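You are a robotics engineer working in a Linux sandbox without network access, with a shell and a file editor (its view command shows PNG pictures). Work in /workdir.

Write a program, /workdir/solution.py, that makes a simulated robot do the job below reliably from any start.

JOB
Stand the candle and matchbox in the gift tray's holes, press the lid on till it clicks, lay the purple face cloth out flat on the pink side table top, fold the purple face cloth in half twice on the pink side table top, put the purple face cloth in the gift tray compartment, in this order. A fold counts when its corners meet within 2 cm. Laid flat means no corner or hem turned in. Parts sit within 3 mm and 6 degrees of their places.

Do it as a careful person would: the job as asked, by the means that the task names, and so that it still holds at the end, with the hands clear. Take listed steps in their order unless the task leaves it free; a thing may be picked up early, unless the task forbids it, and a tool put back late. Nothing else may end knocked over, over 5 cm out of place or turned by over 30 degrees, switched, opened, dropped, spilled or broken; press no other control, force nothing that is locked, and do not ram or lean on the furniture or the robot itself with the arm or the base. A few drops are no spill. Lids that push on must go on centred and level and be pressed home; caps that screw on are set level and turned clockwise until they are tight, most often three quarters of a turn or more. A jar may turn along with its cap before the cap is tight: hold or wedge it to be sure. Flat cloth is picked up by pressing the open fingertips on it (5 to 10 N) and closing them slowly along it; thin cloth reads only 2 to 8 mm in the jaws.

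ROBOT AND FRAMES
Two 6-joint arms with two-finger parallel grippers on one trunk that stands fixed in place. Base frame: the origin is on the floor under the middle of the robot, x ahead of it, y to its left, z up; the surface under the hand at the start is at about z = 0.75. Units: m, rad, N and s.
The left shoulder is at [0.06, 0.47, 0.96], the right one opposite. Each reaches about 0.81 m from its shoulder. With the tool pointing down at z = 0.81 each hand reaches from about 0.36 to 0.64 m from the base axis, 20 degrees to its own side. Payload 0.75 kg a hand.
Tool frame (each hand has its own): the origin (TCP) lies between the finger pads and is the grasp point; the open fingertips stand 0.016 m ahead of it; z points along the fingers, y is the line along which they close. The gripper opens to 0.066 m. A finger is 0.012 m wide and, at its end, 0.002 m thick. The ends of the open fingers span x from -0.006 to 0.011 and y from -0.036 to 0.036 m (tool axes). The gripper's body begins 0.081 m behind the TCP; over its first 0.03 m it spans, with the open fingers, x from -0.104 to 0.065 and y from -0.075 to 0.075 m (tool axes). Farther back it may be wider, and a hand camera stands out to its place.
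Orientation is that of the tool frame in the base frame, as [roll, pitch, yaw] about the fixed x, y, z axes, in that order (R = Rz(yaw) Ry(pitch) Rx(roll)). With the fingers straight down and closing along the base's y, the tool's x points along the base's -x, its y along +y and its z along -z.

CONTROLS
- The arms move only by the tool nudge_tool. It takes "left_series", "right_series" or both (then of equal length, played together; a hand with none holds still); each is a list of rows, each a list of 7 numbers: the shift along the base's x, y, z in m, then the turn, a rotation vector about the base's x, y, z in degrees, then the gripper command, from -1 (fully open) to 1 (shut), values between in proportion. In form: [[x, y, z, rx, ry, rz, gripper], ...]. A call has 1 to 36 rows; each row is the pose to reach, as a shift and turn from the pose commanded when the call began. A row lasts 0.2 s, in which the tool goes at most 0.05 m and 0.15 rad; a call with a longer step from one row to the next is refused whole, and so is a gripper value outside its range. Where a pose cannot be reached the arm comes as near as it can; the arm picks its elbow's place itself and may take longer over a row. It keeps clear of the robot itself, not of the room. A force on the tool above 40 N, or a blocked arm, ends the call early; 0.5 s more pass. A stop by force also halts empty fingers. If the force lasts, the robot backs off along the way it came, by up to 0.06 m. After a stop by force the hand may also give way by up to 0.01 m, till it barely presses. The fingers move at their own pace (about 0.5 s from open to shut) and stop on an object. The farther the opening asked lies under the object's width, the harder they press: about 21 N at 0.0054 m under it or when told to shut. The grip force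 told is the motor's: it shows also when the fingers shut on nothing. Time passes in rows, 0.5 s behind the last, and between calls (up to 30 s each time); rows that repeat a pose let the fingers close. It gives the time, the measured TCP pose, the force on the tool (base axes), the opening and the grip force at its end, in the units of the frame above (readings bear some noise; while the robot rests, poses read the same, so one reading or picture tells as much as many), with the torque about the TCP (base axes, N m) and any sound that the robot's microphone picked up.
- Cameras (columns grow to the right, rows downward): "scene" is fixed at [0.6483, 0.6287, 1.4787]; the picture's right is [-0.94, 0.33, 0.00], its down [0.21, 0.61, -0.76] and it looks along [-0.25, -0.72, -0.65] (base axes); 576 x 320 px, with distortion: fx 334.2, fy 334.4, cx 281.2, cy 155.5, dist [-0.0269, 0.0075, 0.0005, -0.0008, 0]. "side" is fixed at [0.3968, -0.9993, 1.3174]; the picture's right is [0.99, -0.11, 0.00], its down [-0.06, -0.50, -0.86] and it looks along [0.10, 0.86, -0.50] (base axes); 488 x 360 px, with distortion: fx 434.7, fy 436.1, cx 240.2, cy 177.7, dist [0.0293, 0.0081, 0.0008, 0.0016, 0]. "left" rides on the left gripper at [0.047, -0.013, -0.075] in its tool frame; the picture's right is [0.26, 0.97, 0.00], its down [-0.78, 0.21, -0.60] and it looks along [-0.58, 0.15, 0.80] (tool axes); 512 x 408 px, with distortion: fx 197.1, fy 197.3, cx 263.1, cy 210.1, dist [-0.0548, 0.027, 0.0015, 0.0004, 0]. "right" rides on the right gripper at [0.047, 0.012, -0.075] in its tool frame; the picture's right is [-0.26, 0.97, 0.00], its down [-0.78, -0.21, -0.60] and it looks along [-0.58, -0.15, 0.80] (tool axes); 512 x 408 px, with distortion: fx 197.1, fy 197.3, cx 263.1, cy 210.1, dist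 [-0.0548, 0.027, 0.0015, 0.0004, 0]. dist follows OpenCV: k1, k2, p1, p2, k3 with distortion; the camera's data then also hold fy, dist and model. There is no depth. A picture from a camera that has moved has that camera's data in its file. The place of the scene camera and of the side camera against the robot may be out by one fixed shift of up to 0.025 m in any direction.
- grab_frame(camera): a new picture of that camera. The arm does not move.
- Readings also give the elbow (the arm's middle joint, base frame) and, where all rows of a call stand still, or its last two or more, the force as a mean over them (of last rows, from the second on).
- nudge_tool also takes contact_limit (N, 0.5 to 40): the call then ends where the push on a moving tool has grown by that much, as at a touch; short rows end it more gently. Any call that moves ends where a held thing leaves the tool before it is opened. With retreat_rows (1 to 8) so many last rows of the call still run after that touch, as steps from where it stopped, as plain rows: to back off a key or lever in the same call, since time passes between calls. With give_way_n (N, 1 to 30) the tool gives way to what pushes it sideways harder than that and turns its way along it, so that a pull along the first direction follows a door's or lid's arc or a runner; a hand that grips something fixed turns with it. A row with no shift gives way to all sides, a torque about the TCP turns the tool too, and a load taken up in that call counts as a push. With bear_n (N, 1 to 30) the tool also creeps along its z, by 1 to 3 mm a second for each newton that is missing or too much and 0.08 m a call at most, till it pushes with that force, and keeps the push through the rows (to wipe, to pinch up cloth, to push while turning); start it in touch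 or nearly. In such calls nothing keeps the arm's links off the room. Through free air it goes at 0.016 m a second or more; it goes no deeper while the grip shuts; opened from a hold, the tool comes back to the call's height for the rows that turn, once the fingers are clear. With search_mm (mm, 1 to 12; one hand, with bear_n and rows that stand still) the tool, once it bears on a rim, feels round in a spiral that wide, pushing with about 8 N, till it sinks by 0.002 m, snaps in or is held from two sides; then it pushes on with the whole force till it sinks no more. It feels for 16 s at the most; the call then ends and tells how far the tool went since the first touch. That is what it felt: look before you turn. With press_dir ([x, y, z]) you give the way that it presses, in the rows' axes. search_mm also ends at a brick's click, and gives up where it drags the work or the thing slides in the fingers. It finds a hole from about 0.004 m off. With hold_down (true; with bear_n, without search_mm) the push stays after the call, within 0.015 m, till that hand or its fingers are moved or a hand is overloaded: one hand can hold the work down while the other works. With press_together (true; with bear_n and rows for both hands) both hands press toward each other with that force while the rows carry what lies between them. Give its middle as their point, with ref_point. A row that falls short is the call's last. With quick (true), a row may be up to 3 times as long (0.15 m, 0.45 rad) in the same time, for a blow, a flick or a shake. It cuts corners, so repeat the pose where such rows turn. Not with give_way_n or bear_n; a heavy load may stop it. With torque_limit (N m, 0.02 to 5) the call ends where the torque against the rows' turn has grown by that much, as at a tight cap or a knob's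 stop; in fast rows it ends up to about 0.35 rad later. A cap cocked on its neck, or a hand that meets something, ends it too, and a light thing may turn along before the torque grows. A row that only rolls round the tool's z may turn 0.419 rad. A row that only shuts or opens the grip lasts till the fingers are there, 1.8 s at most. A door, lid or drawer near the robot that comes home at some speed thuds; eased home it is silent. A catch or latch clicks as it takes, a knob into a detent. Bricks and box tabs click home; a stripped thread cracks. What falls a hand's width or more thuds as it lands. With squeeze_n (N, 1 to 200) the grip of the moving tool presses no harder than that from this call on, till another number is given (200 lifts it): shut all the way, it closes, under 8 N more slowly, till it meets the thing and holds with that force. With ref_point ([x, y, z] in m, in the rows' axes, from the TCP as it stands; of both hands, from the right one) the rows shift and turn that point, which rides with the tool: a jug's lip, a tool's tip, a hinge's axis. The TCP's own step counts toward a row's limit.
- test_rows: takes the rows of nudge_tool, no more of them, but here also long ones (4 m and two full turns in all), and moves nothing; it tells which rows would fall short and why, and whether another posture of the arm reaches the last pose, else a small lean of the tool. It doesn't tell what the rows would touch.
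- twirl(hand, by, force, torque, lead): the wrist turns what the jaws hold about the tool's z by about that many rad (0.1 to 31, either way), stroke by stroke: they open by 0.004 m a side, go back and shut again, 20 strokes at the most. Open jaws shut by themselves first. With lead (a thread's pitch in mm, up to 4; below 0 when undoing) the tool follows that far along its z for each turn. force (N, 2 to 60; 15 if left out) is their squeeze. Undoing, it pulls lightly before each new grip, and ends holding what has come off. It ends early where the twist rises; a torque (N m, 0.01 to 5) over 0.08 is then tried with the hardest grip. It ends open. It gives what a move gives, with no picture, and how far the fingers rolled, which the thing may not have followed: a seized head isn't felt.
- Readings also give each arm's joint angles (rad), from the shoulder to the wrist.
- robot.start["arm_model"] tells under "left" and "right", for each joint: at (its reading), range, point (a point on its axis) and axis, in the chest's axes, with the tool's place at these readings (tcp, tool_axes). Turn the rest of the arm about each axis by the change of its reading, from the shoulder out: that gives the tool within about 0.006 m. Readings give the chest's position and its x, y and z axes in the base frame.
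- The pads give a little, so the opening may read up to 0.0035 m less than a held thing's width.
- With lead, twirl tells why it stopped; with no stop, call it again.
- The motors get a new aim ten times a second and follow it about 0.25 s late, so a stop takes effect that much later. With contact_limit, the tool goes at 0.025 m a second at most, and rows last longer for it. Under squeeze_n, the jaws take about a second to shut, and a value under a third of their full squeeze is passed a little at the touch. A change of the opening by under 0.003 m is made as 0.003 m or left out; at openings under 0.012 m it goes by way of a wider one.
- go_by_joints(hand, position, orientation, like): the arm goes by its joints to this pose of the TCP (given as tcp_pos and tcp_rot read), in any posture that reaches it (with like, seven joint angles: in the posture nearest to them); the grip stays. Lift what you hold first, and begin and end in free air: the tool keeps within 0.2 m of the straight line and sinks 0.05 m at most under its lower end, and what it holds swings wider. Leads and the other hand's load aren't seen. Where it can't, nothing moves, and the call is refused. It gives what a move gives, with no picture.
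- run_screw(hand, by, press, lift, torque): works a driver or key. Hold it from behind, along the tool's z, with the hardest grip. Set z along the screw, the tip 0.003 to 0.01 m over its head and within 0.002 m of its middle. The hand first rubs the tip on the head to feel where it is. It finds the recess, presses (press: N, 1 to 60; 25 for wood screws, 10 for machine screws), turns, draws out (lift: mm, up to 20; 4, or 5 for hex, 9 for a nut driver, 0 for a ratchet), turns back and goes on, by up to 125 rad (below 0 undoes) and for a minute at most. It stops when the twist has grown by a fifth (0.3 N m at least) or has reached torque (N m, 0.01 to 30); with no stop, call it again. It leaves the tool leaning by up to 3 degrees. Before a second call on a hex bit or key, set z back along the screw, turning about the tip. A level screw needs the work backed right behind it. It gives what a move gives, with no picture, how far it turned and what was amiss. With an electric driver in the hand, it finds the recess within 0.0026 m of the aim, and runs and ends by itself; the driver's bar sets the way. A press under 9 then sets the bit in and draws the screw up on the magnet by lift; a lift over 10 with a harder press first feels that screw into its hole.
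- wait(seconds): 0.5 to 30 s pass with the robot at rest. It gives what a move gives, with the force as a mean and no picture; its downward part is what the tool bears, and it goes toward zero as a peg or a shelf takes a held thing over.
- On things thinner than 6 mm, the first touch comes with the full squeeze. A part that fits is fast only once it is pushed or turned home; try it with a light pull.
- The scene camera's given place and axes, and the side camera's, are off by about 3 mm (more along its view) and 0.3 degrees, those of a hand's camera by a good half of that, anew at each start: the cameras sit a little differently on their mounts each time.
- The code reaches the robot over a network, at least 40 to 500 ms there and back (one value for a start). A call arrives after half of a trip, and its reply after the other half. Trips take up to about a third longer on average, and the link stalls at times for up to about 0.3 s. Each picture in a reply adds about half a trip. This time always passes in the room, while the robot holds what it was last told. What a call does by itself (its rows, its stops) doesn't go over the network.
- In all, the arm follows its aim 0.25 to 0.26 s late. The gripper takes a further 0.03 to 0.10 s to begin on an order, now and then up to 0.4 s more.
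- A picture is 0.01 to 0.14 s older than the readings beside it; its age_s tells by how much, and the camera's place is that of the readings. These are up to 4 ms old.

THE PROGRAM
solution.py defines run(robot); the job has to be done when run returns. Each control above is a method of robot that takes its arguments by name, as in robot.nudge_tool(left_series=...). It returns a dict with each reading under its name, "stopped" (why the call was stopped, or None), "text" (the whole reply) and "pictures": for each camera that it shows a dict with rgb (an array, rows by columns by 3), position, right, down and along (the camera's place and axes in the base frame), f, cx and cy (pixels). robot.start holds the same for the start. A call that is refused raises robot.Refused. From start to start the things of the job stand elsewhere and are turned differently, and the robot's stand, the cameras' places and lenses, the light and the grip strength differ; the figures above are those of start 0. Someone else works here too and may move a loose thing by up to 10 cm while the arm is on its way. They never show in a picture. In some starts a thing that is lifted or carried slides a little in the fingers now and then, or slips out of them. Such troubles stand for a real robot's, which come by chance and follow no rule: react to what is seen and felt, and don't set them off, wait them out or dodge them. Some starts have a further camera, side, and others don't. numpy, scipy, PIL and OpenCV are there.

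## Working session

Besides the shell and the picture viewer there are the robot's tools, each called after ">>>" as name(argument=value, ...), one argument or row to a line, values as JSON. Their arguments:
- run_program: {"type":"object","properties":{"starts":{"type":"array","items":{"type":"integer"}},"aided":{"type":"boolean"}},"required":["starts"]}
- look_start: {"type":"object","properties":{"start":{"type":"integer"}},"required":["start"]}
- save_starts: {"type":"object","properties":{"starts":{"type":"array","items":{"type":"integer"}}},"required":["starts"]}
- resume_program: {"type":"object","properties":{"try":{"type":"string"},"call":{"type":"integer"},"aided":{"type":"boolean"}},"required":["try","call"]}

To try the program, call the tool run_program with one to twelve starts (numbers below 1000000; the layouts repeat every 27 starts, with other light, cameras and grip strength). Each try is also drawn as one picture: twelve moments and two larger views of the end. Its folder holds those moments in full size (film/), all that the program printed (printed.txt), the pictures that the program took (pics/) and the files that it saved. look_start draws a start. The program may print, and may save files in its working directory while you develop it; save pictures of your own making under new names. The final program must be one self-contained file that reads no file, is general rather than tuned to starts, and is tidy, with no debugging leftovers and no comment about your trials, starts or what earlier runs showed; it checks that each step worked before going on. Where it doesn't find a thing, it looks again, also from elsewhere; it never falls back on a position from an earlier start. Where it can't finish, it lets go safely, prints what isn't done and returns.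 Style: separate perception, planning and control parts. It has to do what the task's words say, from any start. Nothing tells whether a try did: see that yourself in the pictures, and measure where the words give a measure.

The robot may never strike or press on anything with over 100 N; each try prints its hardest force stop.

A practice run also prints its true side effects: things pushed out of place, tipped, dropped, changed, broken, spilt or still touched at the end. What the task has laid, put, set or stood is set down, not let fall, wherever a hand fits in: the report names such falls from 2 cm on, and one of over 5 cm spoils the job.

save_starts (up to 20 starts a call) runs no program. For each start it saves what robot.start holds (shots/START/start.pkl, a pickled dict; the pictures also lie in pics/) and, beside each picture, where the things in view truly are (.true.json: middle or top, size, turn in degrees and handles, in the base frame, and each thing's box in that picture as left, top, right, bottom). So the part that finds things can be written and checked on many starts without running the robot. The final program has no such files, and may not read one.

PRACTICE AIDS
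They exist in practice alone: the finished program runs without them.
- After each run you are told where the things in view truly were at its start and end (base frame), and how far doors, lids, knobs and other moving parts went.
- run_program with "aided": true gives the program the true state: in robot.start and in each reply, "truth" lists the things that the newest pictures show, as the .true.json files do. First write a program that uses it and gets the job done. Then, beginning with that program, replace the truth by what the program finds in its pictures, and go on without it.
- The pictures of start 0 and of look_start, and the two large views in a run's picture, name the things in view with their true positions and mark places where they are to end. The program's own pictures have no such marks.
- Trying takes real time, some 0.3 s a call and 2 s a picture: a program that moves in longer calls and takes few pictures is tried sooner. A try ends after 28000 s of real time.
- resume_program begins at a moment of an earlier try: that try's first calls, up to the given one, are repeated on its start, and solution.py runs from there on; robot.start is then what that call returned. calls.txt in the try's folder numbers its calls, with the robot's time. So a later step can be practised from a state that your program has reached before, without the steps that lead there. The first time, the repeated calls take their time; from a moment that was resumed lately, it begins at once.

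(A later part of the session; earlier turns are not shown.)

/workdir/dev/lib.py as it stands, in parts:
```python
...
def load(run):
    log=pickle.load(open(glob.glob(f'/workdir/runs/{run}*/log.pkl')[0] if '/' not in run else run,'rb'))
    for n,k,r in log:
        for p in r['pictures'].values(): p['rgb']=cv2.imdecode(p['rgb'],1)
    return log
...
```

>>> run_program(
  starts=[27,35,44,48,51,40],
  aided=true,
)

```text
start 27: the program ran to its end; ended at 1342 s after 840 calls; force stops 1, the hardest at 40 N; side effects: pen tipped; pen was pushed out of place; picture: runs/021_start27/film.png
truly, at the start (base frame, m): lavender tin candle middle [0.584, -0.228, 0.776], turned -41.0 degrees; teal matchbox middle [0.33, -0.478, 0.768], turned 66.0 degrees; gold tin lid middle [0.432, -0.414, 0.758], turned -152.0 degrees; purple face cloth middle [0.615, -0.498, 0.77], its own corners [[0.635, -0.425, 0.756], [0.559, -0.487, 0.753], [0.598, -0.641, 0.753], [0.712, -0.435, 0.754]], 36% lying open; pink side table top top [0.533, -0.058, 0.75], turned -90.0 degrees; gift tray compartment top [0.412, -0.141, 0.755], turned -90.0 degrees; wooden gift tray middle [0.412, -0.18, 0.762], turned -90.0 degrees
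truly, at the end (base frame, m): lavender tin candle middle [0.584, -0.228, 0.776], turned -41.0 degrees; teal matchbox middle [0.33, -0.478, 0.768], turned 66.0 degrees; gold tin lid middle [0.432, -0.414, 0.758], turned -152.0 degrees; purple face cloth middle [0.413, -0.133, 0.769], its own corners [[0.468, -0.211, 0.758], [0.458, -0.215, 0.766], [0.461, -0.211, 0.771], [0.471, -0.195, 0.778]], 26% lying open; pink side table top top [0.533, -0.058, 0.75], turned -90.0 degrees; gift tray compartment top [0.412, -0.141, 0.755], turned -90.0 degrees; small film bag middle [0.493, 0.506, 0.752]; pink glass bead middle [0.444, 0.567, 0.757], turned -50.0 degrees; steel tweezers middle [0.318, 0.592, 0.754], turned 1.0 degrees; snow globe middle [0.672, 0.475, 0.894], turned -88.0 degrees; white thread spool middle [0.651, 0.401, 0.778], turned -88.0 degrees; candle tin middle [0.337, 0.639, 0.763], turned -90.0 degrees; wooden gift tray middle [0.412, -0.18, 0.762], turned -90.0 degrees; boxed eraser middle [0.661, 0.355, 0.782], turned -93.0 degrees; upper organiser drawer middle [0.668, 0.476, 0.816], slid to 0.0 (shut 0.0, open 0.062); clear craft case lid middle [0.686, 0.341, 0.82], turned to -0.0 degrees (shut 0.0, open 170.0)
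truly, parts that move: clear craft case lid turns from 0 (shut) to 170 (open) degrees: -0 at the start, -0 to -0 on the way, -0 at the end; upper organiser drawer slides from 0 (shut) to 62 (open) mm: 0 at the start, 0 to 0 on the way, 0 at the end; bright pink case lid turns from 0 (shut) to 170 (open) degrees: 0 at the start, 0 to 0 on the way, 0 at the end; pale pink case lid turns from 0 (shut) to 170 (open) degrees: 0 at the start, 0 to 0 on the way, 0 at the end; lower organiser drawer slides from 0 (shut) to 62 (open) mm: 0 at the start, 0 to 0 on the way, 0 at the end; pink table drawer slides from 0 (shut) to 210 (open) mm: 0 at the start, 0 to 0 on the way, 0 at the end; tweezers leaf turns from 6 (shut) to 0 (open) degrees: -0 at the start, -0 to -0 on the way, -0 at the end
calls 840 real 3247

start 35: the program ran to its end; ended at 1658 s after 956 calls; force stops 5, the hardest at 47 N; side effects: toy stand tipped; toy bear tipped; toy chick tipped; toy pig tipped; toy owl tipped; toy frog tipped; picture: runs/021_start35/film.png
truly, at the start (base frame, m): lavender tin candle middle [0.396, -0.38, 0.776], turned -14.0 degrees; teal matchbox middle [0.302, -0.418, 0.768], turned 175.0 degrees; gold tin lid middle [0.561, -0.233, 0.758], turned -83.0 degrees; purple face cloth middle [0.542, -0.493, 0.773], its own corners [[0.547, -0.416, 0.753], [0.497, -0.501, 0.753], [0.57, -0.63, 0.753], [0.622, -0.419, 0.755]], 32% lying open; pink side table top top [0.483, -0.058, 0.75], turned -90.0 degrees; gift tray compartment top [0.362, -0.141, 0.755], turned -90.0 degrees; wooden gift tray middle [0.362, -0.18, 0.762], turned -90.0 degrees; toy frog middle [0.652, 0.053, 0.814], turned -104.0 degrees; toy mouse middle [0.658, 0.104, 0.803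], turned -104.0 degrees; toy duck middle [0.66, 0.138, 0.792], turned -98.0 degrees; toy owl middle [0.712, 0.051, 0.846], turned -104.0 degrees; toy crab middle [0.648, 0.176, 0.797], turned -98.0 degrees
truly, at the end (base frame, m): lavender tin candle middle [0.396, -0.381, 0.776], turned -14.0 degrees; teal matchbox middle [0.302, -0.418, 0.768], turned 175.0 degrees; gold tin lid middle [0.59, -0.332, 0.758], turned -93.0 degrees; purple face cloth middle [0.351, -0.113, 0.784], its own corners [[0.417, -0.173, 0.793], [0.408, -0.186, 0.795], [0.413, -0.171, 0.802], [0.415, -0.179, 0.778]], 26% lying open; pink side table top top [0.483, -0.058, 0.75], turned -90.0 degrees; gift tray compartment top [0.505, -0.134, 0.755], turned 178.0 degrees; small film bag middle [0.443, 0.506, 0.752]; pink glass bead middle [0.394, 0.567, 0.757], turned -50.0 degrees; wooden gift tray middle [0.466, -0.133, 0.762], turned 178.0 degrees; toy duck middle [0.479, -0.124, 0.763], turned -113.0 degrees; steel tweezers middle [0.268, 0.592, 0.754], turned 1.0 degrees; snow globe middle [0.62, 0.472, 0.894], turned -88.0 degrees; tweezers leaf middle [0.255, 0.601, 0.755], turned to -0.0 degrees (shut 6.0, open 0.0); white thread spool middle [0.6, 0.398, 0.778], turned -88.0 degrees; toy frog middle [0.564, -0.152, 0.775], turned -162.0 degrees; candle tin middle [0.287, 0.639, 0.763], turned -90.0 degrees
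truly, parts that move: clear craft case lid turns from 0 (shut) to 170 (open) degrees: -0 at the start, -0 to -0 on the way, -0 at the end; bright pink case lid turns from 0 (shut) to 170 (open) degrees: 0 at the start, 0 to 0 on the way, 0 at the end; pale pink case lid turns from 0 (shut) to 170 (open) degrees: 0 at the start, 0 to 0 on the way, 0 at the end; upper organiser drawer slides from 0 (shut) to 62 (open) mm: 0 at the start, 0 to 0 on the way, 0 at the end; tweezers leaf turns from 6 (shut) to 0 (open) degrees: -0 at the start, -0 to -0 on the way, -0 at the end; lower organiser drawer slides from 0 (shut) to 62 (open) mm: 0 at the start, 0 to 0 on the way, 0 at the end
calls 956 real 4287

start 44: the program ran to its end; ended at 1767 s after 917 calls; force stops 3, the hardest at 51 N; side effects: pen tipped; pen tipped; toy bear tipped; toy frog tipped; toy mouse tipped; toy duck tipped; picture: runs/021_start44/film.png
truly, at the start (base frame, m): lavender tin candle middle [0.548, -0.247, 0.776], turned -179.0 degrees; teal matchbox middle [0.355, -0.398, 0.768], turned -119.0 degrees; gold tin lid middle [0.586, -0.123, 0.758], turned -67.0 degrees; purple face cloth middle [0.496, -0.488, 0.773], its own corners [[0.477, -0.419, 0.756], [0.457, -0.518, 0.753], [0.565, -0.615, 0.753], [0.517, -0.406, 0.753]], 31% lying open; pink side table top top [0.483, -0.058, 0.75], turned -90.0 degrees; gift tray compartment top [0.362, -0.141, 0.755], turned -90.0 degrees; wooden gift tray middle [0.362, -0.18, 0.762], turned -90.0 degrees; toy frog middle [0.652, 0.053, 0.814], turned -104.0 degrees; toy mouse middle [0.658, 0.104, 0.803], turned -104.0 degrees; toy duck middle [0.66, 0.138, 0.792], turned -98.0 degrees; toy crab middle [0.648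, 0.176, 0.797], turned -98.0 degrees; toy owl middle [0.712, 0.051, 0.846], turned -104.0 degrees; toy pig middle [0.711, 0.099, 0.847], turned -104.0 degrees; clear display stand middle [0.684, 0.126, 0.783], turned -90.0 degrees; toy lamb middle [0.648, 0.212, 0.796], turned -98.0 degrees; toy chick middle [0.712, 0.148, 0.847], turned -104.0 degrees
truly, at the end (base frame, m): lavender tin candle middle [0.553, -0.265, 0.776], turned -175.0 degrees; teal matchbox middle [0.355, -0.398, 0.768], turned -119.0 degrees; gold tin lid middle [0.684, -0.21, 0.758], turned -40.0 degrees; purple face cloth middle [0.359, -0.129, 0.767], its own corners [[0.427, -0.195, 0.77], [0.419, -0.179, 0.778], [0.417, -0.2, 0.755], [0.419, -0.202, 0.764]], 25% lying open; pink side table top top [0.483, -0.058, 0.75], turned -90.0 degrees; gift tray compartment top [0.613, -0.098, 0.755], turned -157.0 degrees; small film bag middle [0.443, 0.506, 0.752]; snow globe middle [0.595, 0.458, 0.894], turned -81.0 degrees; steel tweezers middle [0.268, 0.592, 0.754], turned 1.0 degrees; tweezers leaf middle [0.255, 0.601, 0.755], turned to -0.0 degrees (shut 6.0, open 0.0); upper organiser drawer middle [0.591, 0.459, 0.816], slid to 0.0 (shut 0.0, open 0.062); white thread spool middle [0.584, 0.382, 0.778], turned -81.0 degrees; teal mini stamp middle [0.6, 0.382, 0.782], turned -81.0 degrees; candle tin middle [0.287, 0.639, 0.763], turned -90.0 degrees; boxed eraser middle [0.6, 0.338, 0.782], turned -85.0 degrees; clear craft case lid middle [0.627, 0.327, 0.82], turned to -0.0 degrees (shut 0.0, open 170.0)
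truly, parts that move: clear craft case lid turns from 0 (shut) to 170 (open) degrees: -0 at the start, -0 to -0 on the way, -0 at the end; bright pink case lid turns from 0 (shut) to 170 (open) degrees: 0 at the start, 0 to 0 on the way, 0 at the end; pale pink case lid turns from 0 (shut) to 170 (open) degrees: 0 at the start, 0 to 0 on the way, 0 at the end; upper organiser drawer slides from 0 (shut) to 62 (open) mm: 0 at the start, 0 to 0 on the way, 0 at the end; tweezers leaf turns from 6 (shut) to 0 (open) degrees: -0 at the start, -0 to -0 on the way, -0 at the end; lower organiser drawer slides from 0 (shut) to 62 (open) mm: 0 at the start, 0 to 0 on the way, 0 at the end; pink table drawer slides from 0 (shut) to 210 (open) mm: 0 at the start, 0 to 0 on the way, 0 at the end
calls 917 real 4368

start 48: the program ran to its end; ended at 1452 s after 831 calls; force stops 0; side effects: none; picture: runs/021_start48/film.png
truly, at the start (base frame, m): lavender tin candle middle [0.667, -0.186, 0.776], turned 136.0 degrees; teal matchbox middle [0.421, -0.473, 0.768], turned -77.0 degrees; gold tin lid middle [0.574, -0.276, 0.758], turned 77.0 degrees; purple face cloth middle [0.618, -0.431, 0.772], its own corners [[0.62, -0.35, 0.755], [0.569, -0.438, 0.753], [0.639, -0.57, 0.753], [0.694, -0.356, 0.756]], 33% lying open; pink side table top top [0.533, -0.058, 0.75], turned -90.0 degrees; gift tray compartment top [0.412, -0.141, 0.755], turned -90.0 degrees; wooden gift tray middle [0.412, -0.18, 0.762], turned -90.0 degrees; toy frog middle [0.702, 0.053, 0.814], turned -104.0 degrees; toy mouse middle [0.708, 0.104, 0.803], turned -104.0 degrees; toy duck middle [0.71, 0.138, 0.792], turned -98.0 degrees; toy crab middle [0.698, 0.176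, 0.797], turned -98.0 degrees; toy owl middle [0.762, 0.051, 0.846], turned -104.0 degrees; toy lamb middle [0.698, 0.212, 0.796], turned -98.0 degrees; toy pig middle [0.761, 0.099, 0.847], turned -104.0 degrees; clear display stand middle [0.734, 0.126, 0.783], turned -90.0 degrees; pink bauble middle [0.655, 0.28, 0.785], turned -90.0 degrees
truly, at the end (base frame, m): lavender tin candle middle [0.667, -0.186, 0.776], turned 136.0 degrees; teal matchbox middle [0.421, -0.473, 0.768], turned -77.0 degrees; gold tin lid middle [0.647, -0.238, 0.758], turned 29.0 degrees; purple face cloth middle [0.405, 0.087, 0.762], its own corners [[0.468, 0.016, 0.763], [0.472, 0.028, 0.753], [0.467, 0.029, 0.777], [0.465, 0.013, 0.771]], 26% lying open; pink side table top top [0.533, -0.058, 0.75], turned -90.0 degrees; gift tray compartment top [0.322, -0.1, 0.755], turned 0.0 degrees; wooden gift tray middle [0.361, -0.1, 0.762], turned 0.0 degrees; toy frog middle [0.702, 0.053, 0.814], turned -104.0 degrees; toy mouse middle [0.708, 0.104, 0.803], turned -104.0 degrees; toy crab middle [0.698, 0.176, 0.797], turned -98.0 degrees; toy duck middle [0.71, 0.138, 0.792], turned -98.0 degrees; toy lamb middle [0.698, 0.212, 0.796], turned -98.0 degrees; pink bauble middle [0.655, 0.28, 0.785], turned -90.0 degrees; toy pig middle [0.761, 0.099, 0.847], turned -104.0 degrees
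truly, parts that move: clear craft case lid turns from 0 (shut) to 170 (open) degrees: -0 at the start, -0 to -0 on the way, -0 at the end; upper organiser drawer slides from 0 (shut) to 62 (open) mm: 0 at the start, 0 to 0 on the way, 0 at the end; bright pink case lid turns from 0 (shut) to 170 (open) degrees: 0 at the start, 0 to 0 on the way, 0 at the end; tweezers leaf turns from 6 (shut) to 0 (open) degrees: -0 at the start, -0 to -0 on the way, -0 at the end; pale pink case lid turns from 0 (shut) to 170 (open) degrees: 0 at the start, 0 to 0 on the way, 0 at the end; pink table drawer slides from 0 (shut) to 210 (open) mm: 0 at the start, 0 to 0 on the way, 0 at the end; lower organiser drawer slides from 0 (shut) to 62 (open) mm: 0 at the start, 0 to 0 on the way, 0 at the end
calls 831 real 3549

start 51: the program ran to its end; ended at 1865 s after 973 calls; force stops 1, the hardest at 50 N; side effects: bauble was pushed out of place; picture: runs/021_start51/film.png
truly, at the start (base frame, m): lavender tin candle middle [0.663, -0.263, 0.776], turned -5.0 degrees; teal matchbox middle [0.351, -0.375, 0.768], turned -17.0 degrees; gold tin lid middle [0.609, -0.164, 0.758], turned 172.0 degrees; purple face cloth middle [0.567, -0.481, 0.773], its own corners [[0.568, -0.404, 0.756], [0.523, -0.492, 0.753], [0.6, -0.618, 0.753], [0.642, -0.401, 0.754]], 32% lying open; pink side table top top [0.533, -0.058, 0.75], turned -90.0 degrees; gift tray compartment top [0.412, -0.141, 0.755], turned -90.0 degrees; wooden gift tray middle [0.412, -0.18, 0.762], turned -90.0 degrees; toy frog middle [0.702, 0.053, 0.814], turned -104.0 degrees; toy mouse middle [0.708, 0.104, 0.803], turned -104.0 degrees; toy duck middle [0.71, 0.138, 0.792], turned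 -98.0 degrees; toy crab middle [0.698, 0.176, 0.797], turned -98.0 degrees; toy owl middle [0.762, 0.051, 0.846], turned -104.0 degrees; toy lamb middle [0.698, 0.212, 0.796], turned -98.0 degrees; toy pig middle [0.761, 0.099, 0.847], turned -104.0 degrees; clear display stand middle [0.734, 0.126, 0.783], turned -90.0 degrees; pink bauble middle [0.655, 0.28, 0.785], turned -90.0 degrees
truly, at the end (base frame, m): lavender tin candle middle [0.663, -0.263, 0.776], turned -5.0 degrees; teal matchbox middle [0.351, -0.375, 0.768], turned -17.0 degrees; gold tin lid middle [0.609, -0.164, 0.758], turned 172.0 degrees; purple face cloth middle [0.413, -0.131, 0.77], its own corners [[0.471, -0.208, 0.767], [0.458, -0.215, 0.764], [0.462, -0.198, 0.758], [0.465, -0.201, 0.778]], 26% lying open; pink side table top top [0.533, -0.058, 0.75], turned -90.0 degrees; gift tray compartment top [0.411, -0.141, 0.755], turned -90.0 degrees; small film bag middle [0.493, 0.506, 0.752]; pink glass bead middle [0.444, 0.567, 0.757], turned -50.0 degrees; steel tweezers middle [0.318, 0.592, 0.754], turned 1.0 degrees; snow globe middle [0.672, 0.473, 0.894], turned -88.0 degrees; candle tin middle [0.337, 0.639, 0.763], turned -90.0 degrees; white thread spool middle [0.652, 0.4, 0.778], turned -88.0 degrees; wooden gift tray middle [0.412, -0.18, 0.762], turned -90.0 degrees; boxed eraser middle [0.663, 0.354, 0.782], turned -92.0 degrees; upper organiser drawer middle [0.668, 0.475, 0.816], slid to 0.0 (shut 0.0, open 0.062); teal mini stamp middle [0.668, 0.397, 0.782], turned -88.0 degrees
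truly, parts that move: clear craft case lid turns from 0 (shut) to 170 (open) degrees: -0 at the start, -0 to -0 on the way, -0 at the end; bright pink case lid turns from 0 (shut) to 170 (open) degrees: 0 at the start, 0 to 0 on the way, 0 at the end; pale pink case lid turns from 0 (shut) to 170 (open) degrees: 0 at the start, 0 to 0 on the way, 0 at the end; upper organiser drawer slides from 0 (shut) to 62 (open) mm: 0 at the start, 0 to 0 on the way, 0 at the end; lower organiser drawer slides from 0 (shut) to 62 (open) mm: 0 at the start, 0 to 0 on the way, 0 at the end; tweezers leaf turns from 6 (shut) to 0 (open) degrees: -0 at the start, -0 to -0 on the way, -0 at the end; pink table drawer slides from 0 (shut) to 210 (open) mm: 0 at the start, 0 to 0 on the way, 0 at the end
calls 973 real 4518

start 40: the program ran to its end; ended at 1558 s after 951 calls; force stops 0; side effects: none; picture: runs/021_start40/film.png
truly, at the start (base frame, m): lavender tin candle middle [0.597, -0.164, 0.776], turned 7.0 degrees; teal matchbox middle [0.432, -0.459, 0.768], turned -12.0 degrees; gold tin lid middle [0.618, -0.264, 0.758], turned -89.0 degrees; purple face cloth middle [0.53, -0.464, 0.771], its own corners [[0.507, -0.391, 0.757], [0.481, -0.494, 0.753], [0.599, -0.587, 0.753], [0.577, -0.368, 0.754]], 33% lying open; pink side table top top [0.533, -0.058, 0.75], turned -90.0 degrees; gift tray compartment top [0.412, -0.141, 0.755], turned -90.0 degrees; wooden gift tray middle [0.412, -0.18, 0.762], turned -90.0 degrees; toy frog middle [0.702, 0.053, 0.814], turned -104.0 degrees; toy mouse middle [0.708, 0.104, 0.803], turned -104.0 degrees; toy duck middle [0.71, 0.138, 0.792], turned -98.0 degrees; toy crab middle [0.698, 0.176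, 0.797], turned -98.0 degrees; toy owl middle [0.762, 0.051, 0.846], turned -104.0 degrees; toy pig middle [0.761, 0.099, 0.847], turned -104.0 degrees; toy lamb middle [0.698, 0.212, 0.796], turned -98.0 degrees; clear display stand middle [0.734, 0.126, 0.783], turned -90.0 degrees; pink bauble middle [0.655, 0.28, 0.785], turned -90.0 degrees
truly, at the end (base frame, m): lavender tin candle middle [0.707, -0.22, 0.776], turned -11.0 degrees; teal matchbox middle [0.432, -0.459, 0.768], turned -12.0 degrees; gold tin lid middle [0.593, -0.28, 0.758], turned -92.0 degrees; purple face cloth middle [0.418, -0.12, 0.783], its own corners [[0.465, -0.201, 0.77], [0.452, -0.201, 0.764], [0.459, -0.196, 0.758], [0.463, -0.195, 0.779]], 25% lying open; pink side table top top [0.533, -0.058, 0.75], turned -90.0 degrees; gift tray compartment top [0.521, -0.135, 0.755], turned -178.0 degrees; small film bag middle [0.493, 0.506, 0.752]; wooden gift tray middle [0.482, -0.136, 0.762], turned -178.0 degrees; snow globe middle [0.672, 0.473, 0.894], turned -88.0 degrees; white thread spool middle [0.652, 0.4, 0.778], turned -88.0 degrees; boxed eraser middle [0.663, 0.354, 0.782], turned -92.0 degrees; upper organiser drawer middle [0.668, 0.476, 0.816], slid to 0.0 (shut 0.0, open 0.062); teal mini stamp middle [0.668, 0.398, 0.782], turned -88.0 degrees; clear craft case lid middle [0.688, 0.34, 0.82], turned to -0.0 degrees (shut 0.0, open 170.0); candle tin middle [0.259, 0.638, 0.763], turned -90.0 degrees; pink bauble middle [0.665, 0.269, 0.785], turned -93.0 degrees
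truly, parts that move: clear craft case lid turns from 0 (shut) to 170 (open) degrees: -0 at the start, -0 to -0 on the way, -0 at the end; bright pink case lid turns from 0 (shut) to 170 (open) degrees: 0 at the start, 0 to 0 on the way, 0 at the end; upper organiser drawer slides from 0 (shut) to 62 (open) mm: 0 at the start, 0 to 0 on the way, 0 at the end; pale pink case lid turns from 0 (shut) to 170 (open) degrees: 0 at the start, 0 to 0 on the way, 0 at the end; lower organiser drawer slides from 0 (shut) to 62 (open) mm: 0 at the start, 0 to 0 on the way, 0 at the end; pink table drawer slides from 0 (shut) to 210 (open) mm: 0 at the start, 0 to 0 on the way, 0 at the end; tweezers leaf turns from 6 (shut) to 0 (open) degrees: -0 at the start, -0 to -0 on the way, -0 at the end
calls 951 real 3930
```

```bash
cd /workdir; cat > dev/rr.sh <<'E'
for d in runs/$1_start*; do echo "== $d"; grep -E '^(FLAT|R |STAGE pinched)' $d/trace.txt | sed -E 's/STAGE pinched.*\[ *[0-9.]+ +[0-9.]+ *\] *$/&/; s/STAGE pinched.* \[ *([0-9.]+) +[0-9.]+ *\] *$/w\1/; s/  +/ /g; s/\[ /[/g; s/^R //' | awk '/^FLAT/{printf "\n"} {printf "%s | ",$0}'; echo; done
E
sh dev/rr.sh 021
```

```text
== runs/021_start27

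FLAT 169 1.0 | FOLD1 0.0 [-15 4] [8 -12] | FOLD2 0.002 0.7 [-9 2 9] [-11 -18 12] [-7 10 22] 28 | SLID 29 | w9.6 | PACK 0.014 0.55 [-5 -9 11] [-3 -27 8] [2 0 25] 27 at [-1 8] | 
FLAT 290 1.0 | FOLD1 0.007 [-8 -1] [-3 -13] | FOLD2 0.008 0.5 [-7 -1 11] [-1 -1 18] [1 8 23] 12 | SLID 13 | w13.9 | PACK 0.02 0.55 [-8 -6 15] [-2 -4 21] [3 9 26] 19 at [-5 7] | 
FLAT 413 1.0 | FOLD1 0.014 [-20 -16] [3 -11] | FOLD2 0.002 0.7 [-21 -14 6] [1 -2 10] [-8 -4 21] 25 | SLID 27 | w11.9 | PACK 0.014 0.75 [-28 -14 8] [2 0 15] [-4 0 23] 33 at [4 8] | 
FLAT 548 0.96 | FOLD1 0.0 [-11 8] [-14 -2] | FOLD2 0.008 0.5 [-9 2 10] [-3 -5 16] [2 12 22] 18 | SLID 18 | w10.7 | PACK 0.02 0.55 [-8 -3 16] [-5 -7 22] [6 11 26] 21 at [-4 12] | 
FLAT 783 1.0 | FOLD1 0.007 [-9 -2] [-3 -8] | FOLD2 0.002 0.5 [-6 -4 12] [-5 -4 18] [-2 12 24] 16 | SLID 16 | w12.2 | PACK 0.02 0.75 [-10 -4 16] [-7 0 21] [3 16 28] 24 at [2 9] | 
== runs/021_start35

FLAT 46 1.0 | FOLD1 0.014 [-1 -5] [3 -11] | FOLD2 0.002 0.5 [1 -6 9] [10 2 15] [2 11 27] 17 | SLID 16 | w11.7 | PACK 0.02 0.55 [-1 -11 14] [7 -3 21] [5 12 31] 24 at [-5 7] | 
FLAT 154 1.0 | FOLD1 0.0 [-11 -8] [0 -7] | FOLD2 0.008 0.7 [-8 -8 8] [-15 -32 9] [-17 -16 16] 35 | SLID 35 | w9.7 | PACK 0.014 0.75 [-7 -5 12] [-16 -29 13] [-13 -14 23] 33 at [2 6] | 
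FLAT 574 0.98 | FOLD1 0.007 [-4 -7] [-8 -11] | FOLD2 0.002 0.5 [-3 -5 22] [-1 0 32] [-8 9 51] 15 | SLID 12 | w8.2 | PACK 0.02 0.55 [-7 -18 23] [-1 -16 26] [1 -5 40] 19 at [-11 15] | 
FLAT 722 0.97 | FOLD1 0.014 [-6 -10] [2 -14] | FOLD2 0.002 0.5 [-9 -11 11] [1 12 32] [-6 10 36] 25 | SLID 26 | w11.1 | PACK 0.014 0.75 [-11 -7 27] [5 4 34] [1 5 44] 19 at [1 20] | 
FLAT 898 0.98 | FOLD1 0.0 [-9 0] [-9 -2] | FOLD2 0.002 0.7 [-6 0 20] [-10 -14 26] [-8 4 37] 18 | SLID 18 | w9.9 | PACK 0.02 0.75 [2 6 43] [-7 -7 45] [-2 8 52] 16 at [-5 17] | 
== runs/021_start40

FLAT 45 1.0 | FOLD1 0.007 [-6 0] [-6 -3] | FOLD2 0.008 0.7 [-1 -2 9] [1 -14 13] [1 -3 22] 14 | SLID 13 | w9. | PACK 0.014 0.75 [-3 -2 13] [0 -11 16] [8 2 26] 15 at [0 0] | 
FLAT 152 1.0 | FOLD1 0.014 [-21 -11] [5 -16] | FOLD2 0.002 0.7 [-15 -13 9] [8 -4 13] [0 -4 22] 25 | SLID 25 | w8.7 | PACK 0.014 0.55 [-13 -19 9] [5 -16 17] [7 -13 26] 23 at [-6 -1] | 
FLAT 313 1.0 | FOLD1 0.0 [-12 5] [-5 -3] | FOLD2 0.002 0.7 [-10 1 11] [-5 -14 20] [1 0 24] 16 | SLID 16 | w8.8 | PACK 0.014 0.75 [-9 -4 14] [-2 -17 16] [12 -4 28] 21 at [5 13] | 
FLAT 476 0.95 | FOLD1 0.007 [-11 0] [0 -6] | FOLD2 0.008 0.5 [-6 -2 21] [4 16 28] [-5 16 31] 21 | SLID 25 | w8.9 | PACK 0.014 0.55 [-9 -20 22] [-3 -9 32] [-3 2 45] 23 at [-4 23] | 
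FLAT 891 1.0 | FOLD1 0.014 [-6 -4] [5 -6] | FOLD2 0.008 0.7 [-7 -5 5] [5 -5 15] [-4 0 23] 12 | SLID 12 | w10.8 | PACK 0.02 0.75 [-7 -5 14] [6 -5 20] [4 1 29] 13 at [0 6] | 
== runs/021_start44

FLAT 67 1.0 | FOLD1 0.014 [-4 -8] [16 -16] | FOLD2 0.008 0.5 [-1 -11 10] [9 -5 23] [-10 -2 23] 19 | SLID 19 | w9.9 | PACK 0.02 0.55 [-2 -15 11] [9 -6 26] [-8 -5 28] 17 at [0 7] | 
FLAT 218 1.0 | FOLD1 0.0 [-15 -6] [-4 -8] | FOLD2 0.008 0.5 [-9 -6 8] [1 -7 10] [5 7 25] 19 | SLID 20 | w11. | PACK 0.014 0.75 [-8 1 14] [6 -2 14] [17 13 27] 28 at [2 11] | 
FLAT 405 1.0 | FOLD1 0.007 [-3 -3] [-3 -9] | FOLD2 0.008 0.5 [-4 -6 6] [1 -22 10] [5 7 25] 29 | SLID 28 | w7.6 | PACK 0.02 0.75 [-40 -163 8] [-39 -182 11] [-17 -148 23] 186 at [18 32] | 
FLAT 547 0.97 | FOLD1 0.014 [-11 4] [-2 -17] | FOLD2 0.002 0.5 [-5 1 26] [12 27 18] [13 15 27] 31 | SLID 44 | w11. | PACK 0.014 0.55 [-12 -10 34] [13 23 27] [21 21 32] 45 at [-2 29] | 
FLAT 860 1.0 | FOLD1 0.0 [-14 12] [11 -12] | FOLD2 0.002 0.7 [-12 10 25] [2 15 41] [-9 22 34] 24 | SLID 25 | w11.8 | PACK 0.02 0.75 [2 -2 14] [10 5 20] [2 21 28] 23 at [3 14] | 
== runs/021_start48

FLAT 70 1.0 | FOLD1 0.0 [-8 2] [-4 -6] | FOLD2 0.002 0.5 [-3 2 10] [-1 8 18] [-9 27 23] 28 | SLID 28 | w11.7 | PACK 0.014 0.75 [-2 1 14] [2 7 24] [0 27 31] 27 at [-4 9] | 
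FLAT 205 1.0 | FOLD1 0.007 [-9 -4] [-2 -12] | FOLD2 0.008 0.7 [0 -5 11] [4 -9 18] [-2 5 26] 15 | SLID 15 | w10.7 | PACK 0.014 0.75 [0 -9 34] [-2 -16 48] [-9 0 59] 17 at [1 17] | 
FLAT 343 0.99 | FOLD1 0.014 [-16 -23] [14 -23] | FOLD2 0.008 0.7 [-19 -21 3] [-10 -29 3] [-15 -29 15] 33 | SLID 33 | PACK 0.02 0.75 [-14 -22 3] [-3 -25 3] [-8 -27 15] 28 at [1 231] | 
FLAT 561 1.0 | FOLD1 0.0 [0 0] [-5 -3] | FOLD2 0.008 0.7 [2 -1 9] [1 -10 17] [3 6 28] 16 | SLID 16 | w4.2 | PACK 0.014 0.75 [1 -3 8] [-17 -202 31] [-16 -190 43] 203 at [17 97] | 
FLAT 787 0.98 | FOLD1 0.007 [-8 -11] [-1 -14] | FOLD2 0.008 0.7 [-4 -12 13] [-7 -15 21] [-4 0 27] 17 | SLID 17 | PACK 0.02 0.55 [-4 -12 13] [-7 -15 21] [-5 1 27] 17 at [0 208] | 
== runs/021_start51

FLAT 118 1.0 | FOLD1 0.0 [-4 -1] [-3 -11] | FOLD2 0.002 0.7 [3 -1 8] [5 -14 14] [3 0 28] 15 | SLID 15 | w8.3 | PACK 0.02 0.55 [9 -7 12] [8 -24 16] [10 -10 29] 25 at [-8 9] | 
FLAT 230 1.0 | FOLD1 0.007 [-7 -9] [-4 -12] | FOLD2 0.002 0.5 [-4 -8 10] [-4 -5 16] [-2 6 22] 14 | SLID 16 | w11.4 | PACK 0.014 0.55 [-10 -14 11] [-8 -11 19] [-2 5 25] 21 at [-6 1] | 
FLAT 365 1.0 | FOLD1 0.014 [-4 -4] [-5 -13] | FOLD2 0.008 0.7 [-5 -5 12] [-3 -10 19] [-4 5 30] 15 | SLID 15 | w10.5 | PACK 0.02 0.55 [-10 -11 14] [-5 -11 22] [-2 6 35] 19 at [-9 2] | 
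FLAT 561 1.0 | FOLD1 0.0 [-9 2] [2 -1] | FOLD2 0.002 0.7 [-7 1 9] [0 -16 9] [3 -2 21] 18 | SLID 18 | w7.6 | PACK 0.014 0.75 [-6 -9 12] [1 -23 8] [6 -13 22] 23 at [4 12] | 
FLAT 745 0.98 | FOLD1 0.007 [-3 -11] [4 -12] | FOLD2 0.002 0.5 [-3 -12 5] [-3 -6 14] [-10 -7 22] 12 | SLID 12 | w10.7 | PACK 0.014 0.55 [-5 -18 10] [-3 -9 18] [-5 -5 24] 19 at [-6 2] | 
FLAT 917 1.0 | FOLD1 0.014 [-2 -8] [1 -12] | FOLD2 0.002 0.7 [-1 -9 13] [4 -1 16] [-7 5 30] 15 | SLID 16 | w10.9 | PACK 0.014 0.75 [-4 -17 14] [9 -10 17] [3 -3 28] 17 at [0 7] | 
```

```bash
cd /workdir; cat > dev/ev.py <<'E'
"""ev.py PATTERN: force stops and moves of other things, by call"""
import sys,glob,pickle,numpy as np
for f in sorted(glob.glob(f'/workdir/runs/{sys.argv[1]}/log.pkl')):
    log=pickle.load(open(f,'rb')); last={}; seen={}; print('==',f.split('/')[-2]); shown=0
    for i,(n,k,r) in enumerate(log):
        out=[]
        if r.get('stopped') and n=='nudge_tool' and 'left the tool' not in r['stopped']:
            out.append('STOP '+r['stopped'][:60]+' '+' '.join(f"{h[0]} {r[h+'_tcp_pos']} F{r[h+'_wrist_force']}" for h in ('left','right') if h+'_series' in k))
        for t in r.get('truth',[]) or []:
            nm=t['name']
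            if 'centre' in t and any(w in nm for w in sys.argv[2].split(',')):
                c=np.array(t['centre'])
                if nm in last and np.linalg.norm(c-last[nm])>0.0035: out.append(f"{nm.split()[-1]}({seen[nm]}) {np.int32((c-last[nm])*1e3)}"); last[nm]=c
                last.setdefault(nm,c); seen[nm]=i
        if out and shown<int(sys.argv[3]): print(i,*out); shown+=1
E
python3 dev/ev.py '021*' 'gift tray,bauble,frog,globe' 6
```

```text
== 021_start27
184 STOP stopped in row 4 (left hand): the force on the tool passed i l [0.5994, 0.2609, 0.7811] F[-0.2, -0.4, 7.2] r [0.5601, 0.0267, 0.7869] F[7.3, 7.5, 1.3] bauble(183) [10 -8  0]
== 021_start35
61 bauble(60) [  9 -15   1]
91 globe(46) [ 3 -2  0]
168 STOP stopped in row 3 (left hand): the force on the tool passed i l [0.5511, 0.2601, 0.7723] F[-2.4, -1.3, 6.8] r [0.5305, 0.0228, 0.7753] F[8.0, 7.5, 1.1]
219 tray(218) [ 15 -23   0]
221 tray(220) [ 5 -7 11]
223 tray(221) [ -4 146 -11]
== 021_start40
328 bauble(327) [ 10 -15   1]
329 bauble(328) [ 0  4 -1]
364 globe(312) [ 3 -2  0]
376 tray(375) [ 20 -21   0]
378 tray(377) [-3  4  6]
379 tray(378) [-42  34  -6]
== 021_start44
82 STOP stopped in row 4 (left hand): the force on the tool passed i l [0.5442, 0.248, 0.776] F[-2.1, -0.6, 6.5] r [0.5406, 0.0096, 0.7854] F[7.7, 7.1, 1.5] bauble(81) [ 8 -9  1]
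83 bauble(82) [ 0 -4 -1]
232 STOP stopped in row 4 (left hand): the force on the tool passed i l [0.544, 0.2827, 0.7761] F[-6.3, 2.4, 8.1] r [0.5812, 0.0431, 0.7919] F[8.0, 7.6, 1.6]
456 globe(405) [-2 -3  0]
471 tray(470) [-46  27   4]
472 tray(471) [15 50 -4]
== 021_start48
135 tray(134) [ 20 -22   0]
137 tray(136) [ 9 -2 11]
139 tray(137) [-24 100 -11]
198 tray(197) [12  2  0]
210 tray(209) [ 3 -3  0]
245 tray(244) [-19  -7   0]
== 021_start51
575 bauble(574) [ 10 -15   1]
605 globe(560) [ 3 -2  0]
759 STOP stopped in row 4 (left hand): the force on the tool passed i l [0.5976, 0.271, 0.7766] F[-3.2, 0.6, 9.0] r [0.5624, 0.0342, 0.7788] F[8.1, 7.2, 0.8]
```

```bash
cd /workdir; ls; ls dev dev/src; wc -l dev/src/* dev/xlib.py dev/ylib.py dev/e12.py; cat dev/src/10_base.py
```

```text
dev
pics
runs
shots
solution.py
start0
dev:
ba.pkl
big.py
build.py
cal.pkl
clib.py
e1.py
e10.py
e11.py
e12.py
e2.py
e3.py
e4.py
e5.py
e6.py
e7.py
e8.py
e9.py
ev.py
explib.py
fake.py
geo0.py
harness.py
layouts.png
lib.py
m.png
m2.png
mont.py
parts.pkl
rr.sh
show.py
snaps.py
src
st.sh
summ.py
summ2.py
t1.py
t10.py
t11.py
t12.py
t13.py
t14.py
t15.py
t16.py
t17.py
t18.py
t19.py
t2.py
t20.py
t21.py
t22.py
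t23.py
t24.py
t25.py
t26.py
t3.py
t4.py
t5.py
t6.py
t7.py
t8.py
t9.py
xlib.py
ylib.py

dev/src:
10_base.py
20_view.py
22_parts.py
24_cloth.py
30_control.py
44_cloth_plan.py
  206 dev/src/10_base.py
  449 dev/src/20_view.py
  132 dev/src/22_parts.py
  122 dev/src/24_cloth.py
  173 dev/src/30_control.py
  394 dev/src/44_cloth_plan.py
   49 dev/xlib.py
   27 dev/ylib.py
   18 dev/e12.py
 1570 total
"""Pack a gift tray with two arms: candle, matchbox, lid, then a flattened and folded face cloth.

The file has four parts: geometry, perception, control and planning. The motors' readings are a
few degrees out, so every hand picture is also used to calibrate its arm against the edges of the
table and the tray. Planning and control work in these corrected poses (4 x 4 matrices, base frame).
"""
from dataclasses import dataclass
from functools import cache
from itertools import product

import cv2
import numpy as np
from scipy.ndimage import gaussian_filter1d, map_coordinates, maximum_filter1d
from scipy.spatial.transform import Rotation

# Sizes of the things, in metres. The tray's frame has its y towards the compartment.
TABLE_Z = 0.75
TABLE_HALF = np.array([0.2605, 0.61])
TRAY_HALF = np.array([0.1025, 0.1416])
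TRAY_HEIGHT = 0.0243
TRAY_FLOOR = 0.005
ROUND_HOLE = np.array([0.0427, -0.0973])
SLOT = np.array([-0.0562, -0.0975])
COMPARTMENT = np.array([0.0, 0.039])
COMPARTMENT_HALF = 0.095
CLOTH_SIDE = 0.27
CLOTH_THICKNESS = 0.004

# What the hands keep clear of: the front and the height of the robot's platform, and the parts
# of the table, in its frame, from an x and a y on, that hold other things up to a height.
PLATFORM = (0.205, 0.135)
CLUTTER = [(0.135, 0.075, 0.11), (0.09, 0.29, 0.13), (-0.3, 0.52, 0.06), (0.25, -1.0, 1.0)]

# The gripper, in its tool frame. A finger's outline is given for zero opening: both corners of
# its tip and a point on each of the two edges that lead back from them. The body's is one half.
FULL_OPENING = 0.066
FINGERTIP = np.array([0.003, 0.0, 0.016])
FINGER_END = np.array([[-0.004, 0.0, 0.015], [0.009, 0.0, 0.017]])
FINGER_OUTLINE = np.array([[8.25, 0.62, 17.96], [-0.64, -0.5, 14.93],
                           [18.75, 18.47, -29.87], [-17.28, 4.18, -30.08]]) / 1000
HAND_BODY = np.array([[0.065, 0.02], [0.02, 0.075], [-0.02, 0.075], [-0.055, 0.03], [-0.104, 0.02]])
SIDES = ("left", "right")
UP = np.array([0.0, 0.0, 1.0])


class Unfinished(Exception):
    """A step cannot be completed."""


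# ======================================================================================
# Geometry
# ======================================================================================

def unit(vector):
    return vector / (np.linalg.norm(vector, axis=-1, keepdims=True) + 1e-12)


def heading(angle):
    return np.array([np.cos(angle), np.sin(angle)])


def bearing(vector):
    return np.arctan2(vector[1], vector[0])


def left_of(vector):
    return unit(np.array([-vector[1], vector[0]]))


def crossing(point, direction, other_point, other_direction):
    share = np.linalg.lstsq(np.c_[direction, -other_direction], other_point - point, rcond=None)[0][0]
    return point + share * direction


def wrap(angle, period=2 * np.pi):
    return (angle + period / 2) % period - period / 2


def at_height(xy, height=0.0):
    """Points of the plan, raised to a height over the table."""
    xy = np.asarray(xy, float)[..., :2]
    return np.concatenate([xy, np.full(xy.shape[:-1] + (1,), TABLE_Z + height)], axis=-1)


def turn(rotvec):
    return cv2.Rodrigues(np.asarray(rotvec, float))[0]


def rotvec_of(matrix):
    return Rotation.from_matrix(matrix[:3, :3]).as_rotvec()


def frame(rotation=np.eye(3), origin=(0, 0, 0)):
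    pose = np.eye(4)
    pose[:3, :3], pose[:3, 3] = rotation, origin
    return pose


def invert(pose):
    return frame(pose[:3, :3].T, -pose[:3, :3].T @ pose[:3, 3])


def carry(pose, points):
    return np.asarray(points) @ pose[:3, :3].T + pose[:3, 3]


def shifted(pose, shift):
    return frame(pose[:3, :3], pose[:3, 3] + shift)


def twisted(pose, twist):
    """The pose shifted by twist[:3] and turned about its own origin by twist[3:]."""
    return frame(turn(twist[3:]) @ pose[:3, :3], pose[:3, 3] + twist[:3])


def twist_between(start, end):
    return np.r_[end[:3, 3] - start[:3, 3], rotvec_of(end[:3, :3] @ start[:3, :3].T)]


def on_table(x, y, yaw):
    return frame(turn(UP * yaw), (x, y, TABLE_Z))


def rectangle(half):
    return np.array([[-1, -1], [1, -1], [1, 1], [-1, 1]]) * np.asarray(half, float)


def upright(yaw):
    """A hand's rotation with the fingers straight down. Its camera looks along the yaw, its jaws close across it."""
    return turn(UP * yaw) @ np.diag([-1.0, 1.0, -1.0])


def leaning(rotation, lean, towards):
    """A hand's rotation with the fingers swung towards a bearing."""
    return turn(np.r_[heading(towards - np.pi / 2), 0] * lean) @ rotation


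def tip_pose(tip, rotation):
    return frame(rotation, np.asarray(tip) - rotation @ FINGERTIP)


def hand_pose(tip, yaw, lean=0.0, towards=None):
    return tip_pose(tip, leaning(upright(yaw), lean, yaw if towards is None else towards))


def yaw_of(pose):
    return bearing([pose[1, 1], -pose[0, 1]])


def hand_points(pose, gap):
    """Points that outline a hand's fingers and body."""
    finger = np.concatenate(np.linspace(FINGER_OUTLINE[:2], FINGER_OUTLINE[2:], 5)) + [0, gap / 2, 0]
    half = np.concatenate([finger] + [np.c_[HAND_BODY, np.full(len(HAND_BODY), z)] for z in (-0.081, -0.12)])
    return carry(pose, np.r_[half, half * [1, -1, 1]])


def distance_between(poses, gap=0.0):
    """The room that is left between the two hands."""
    left, right = (hand_points(poses[side], gap) for side in SIDES)
    return np.linalg.norm(left[:, None] - right, axis=2).min()


class Linkage:
    """Kinematics of one arm."""

    def __init__(self, model, chest):
        self.real = np.any(model["axis"], axis=1)
        self.zero = np.array(model["at"])[self.real]
        self.limits = np.array(model["range"])[self.real]
        self.axes = unit(np.array(model["axis"])[self.real]) @ chest[:3, :3].T
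        self.points = carry(chest, np.array(model["point"])[self.real])
        axes = Rotation.from_matrix(np.transpose(model["tool_axes"])).as_matrix()
        self.tool = chest @ frame(axes, model["tcp"])
        self.shoulder = self.points[1]

    def forward(self, angles):
        """Tool pose, its Jacobian and the joints' places."""
        pose, axes, points = np.eye(4), [], []
        for axis, point, angle in zip(self.axes, self.points, angles - self.zero):
            axes.append(pose[:3, :3] @ axis)
            points.append(carry(pose, point))
            rotation = turn(axis * angle)
            pose = pose @ frame(rotation, point - rotation @ point)
        pose, axes, points = pose @ self.tool, np.array(axes), np.array(points)
        return pose, np.r_[np.cross(axes, pose[:3, 3] - points).T, axes.T], points

    def inverse(self, pose, angles):
        """Joint angles for a pose, found from nearby ones."""
        for _ in range(25):
            now, jacobian, _ = self.forward(angles)
            error = twist_between(now, pose)
            if np.linalg.norm(error) < 2e-4:
                break
            step = np.linalg.solve(jacobian.T @ jacobian + 2e-4 * np.eye(6), jacobian.T @ error)
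            angles = np.clip(angles + step / max(1, np.abs(step).max() / 0.5), *self.limits.T)
        return angles

    def stretch(self, pose):
        """Distance from the shoulder to the wrist that a tool pose needs."""
        wrist = carry(pose @ invert(self.tool), self.points[4])
        return np.linalg.norm(wrist - self.shoulder)

    def azimuth(self, point):
        return bearing(np.asarray(point)[:2] - self.shoulder[:2])
```

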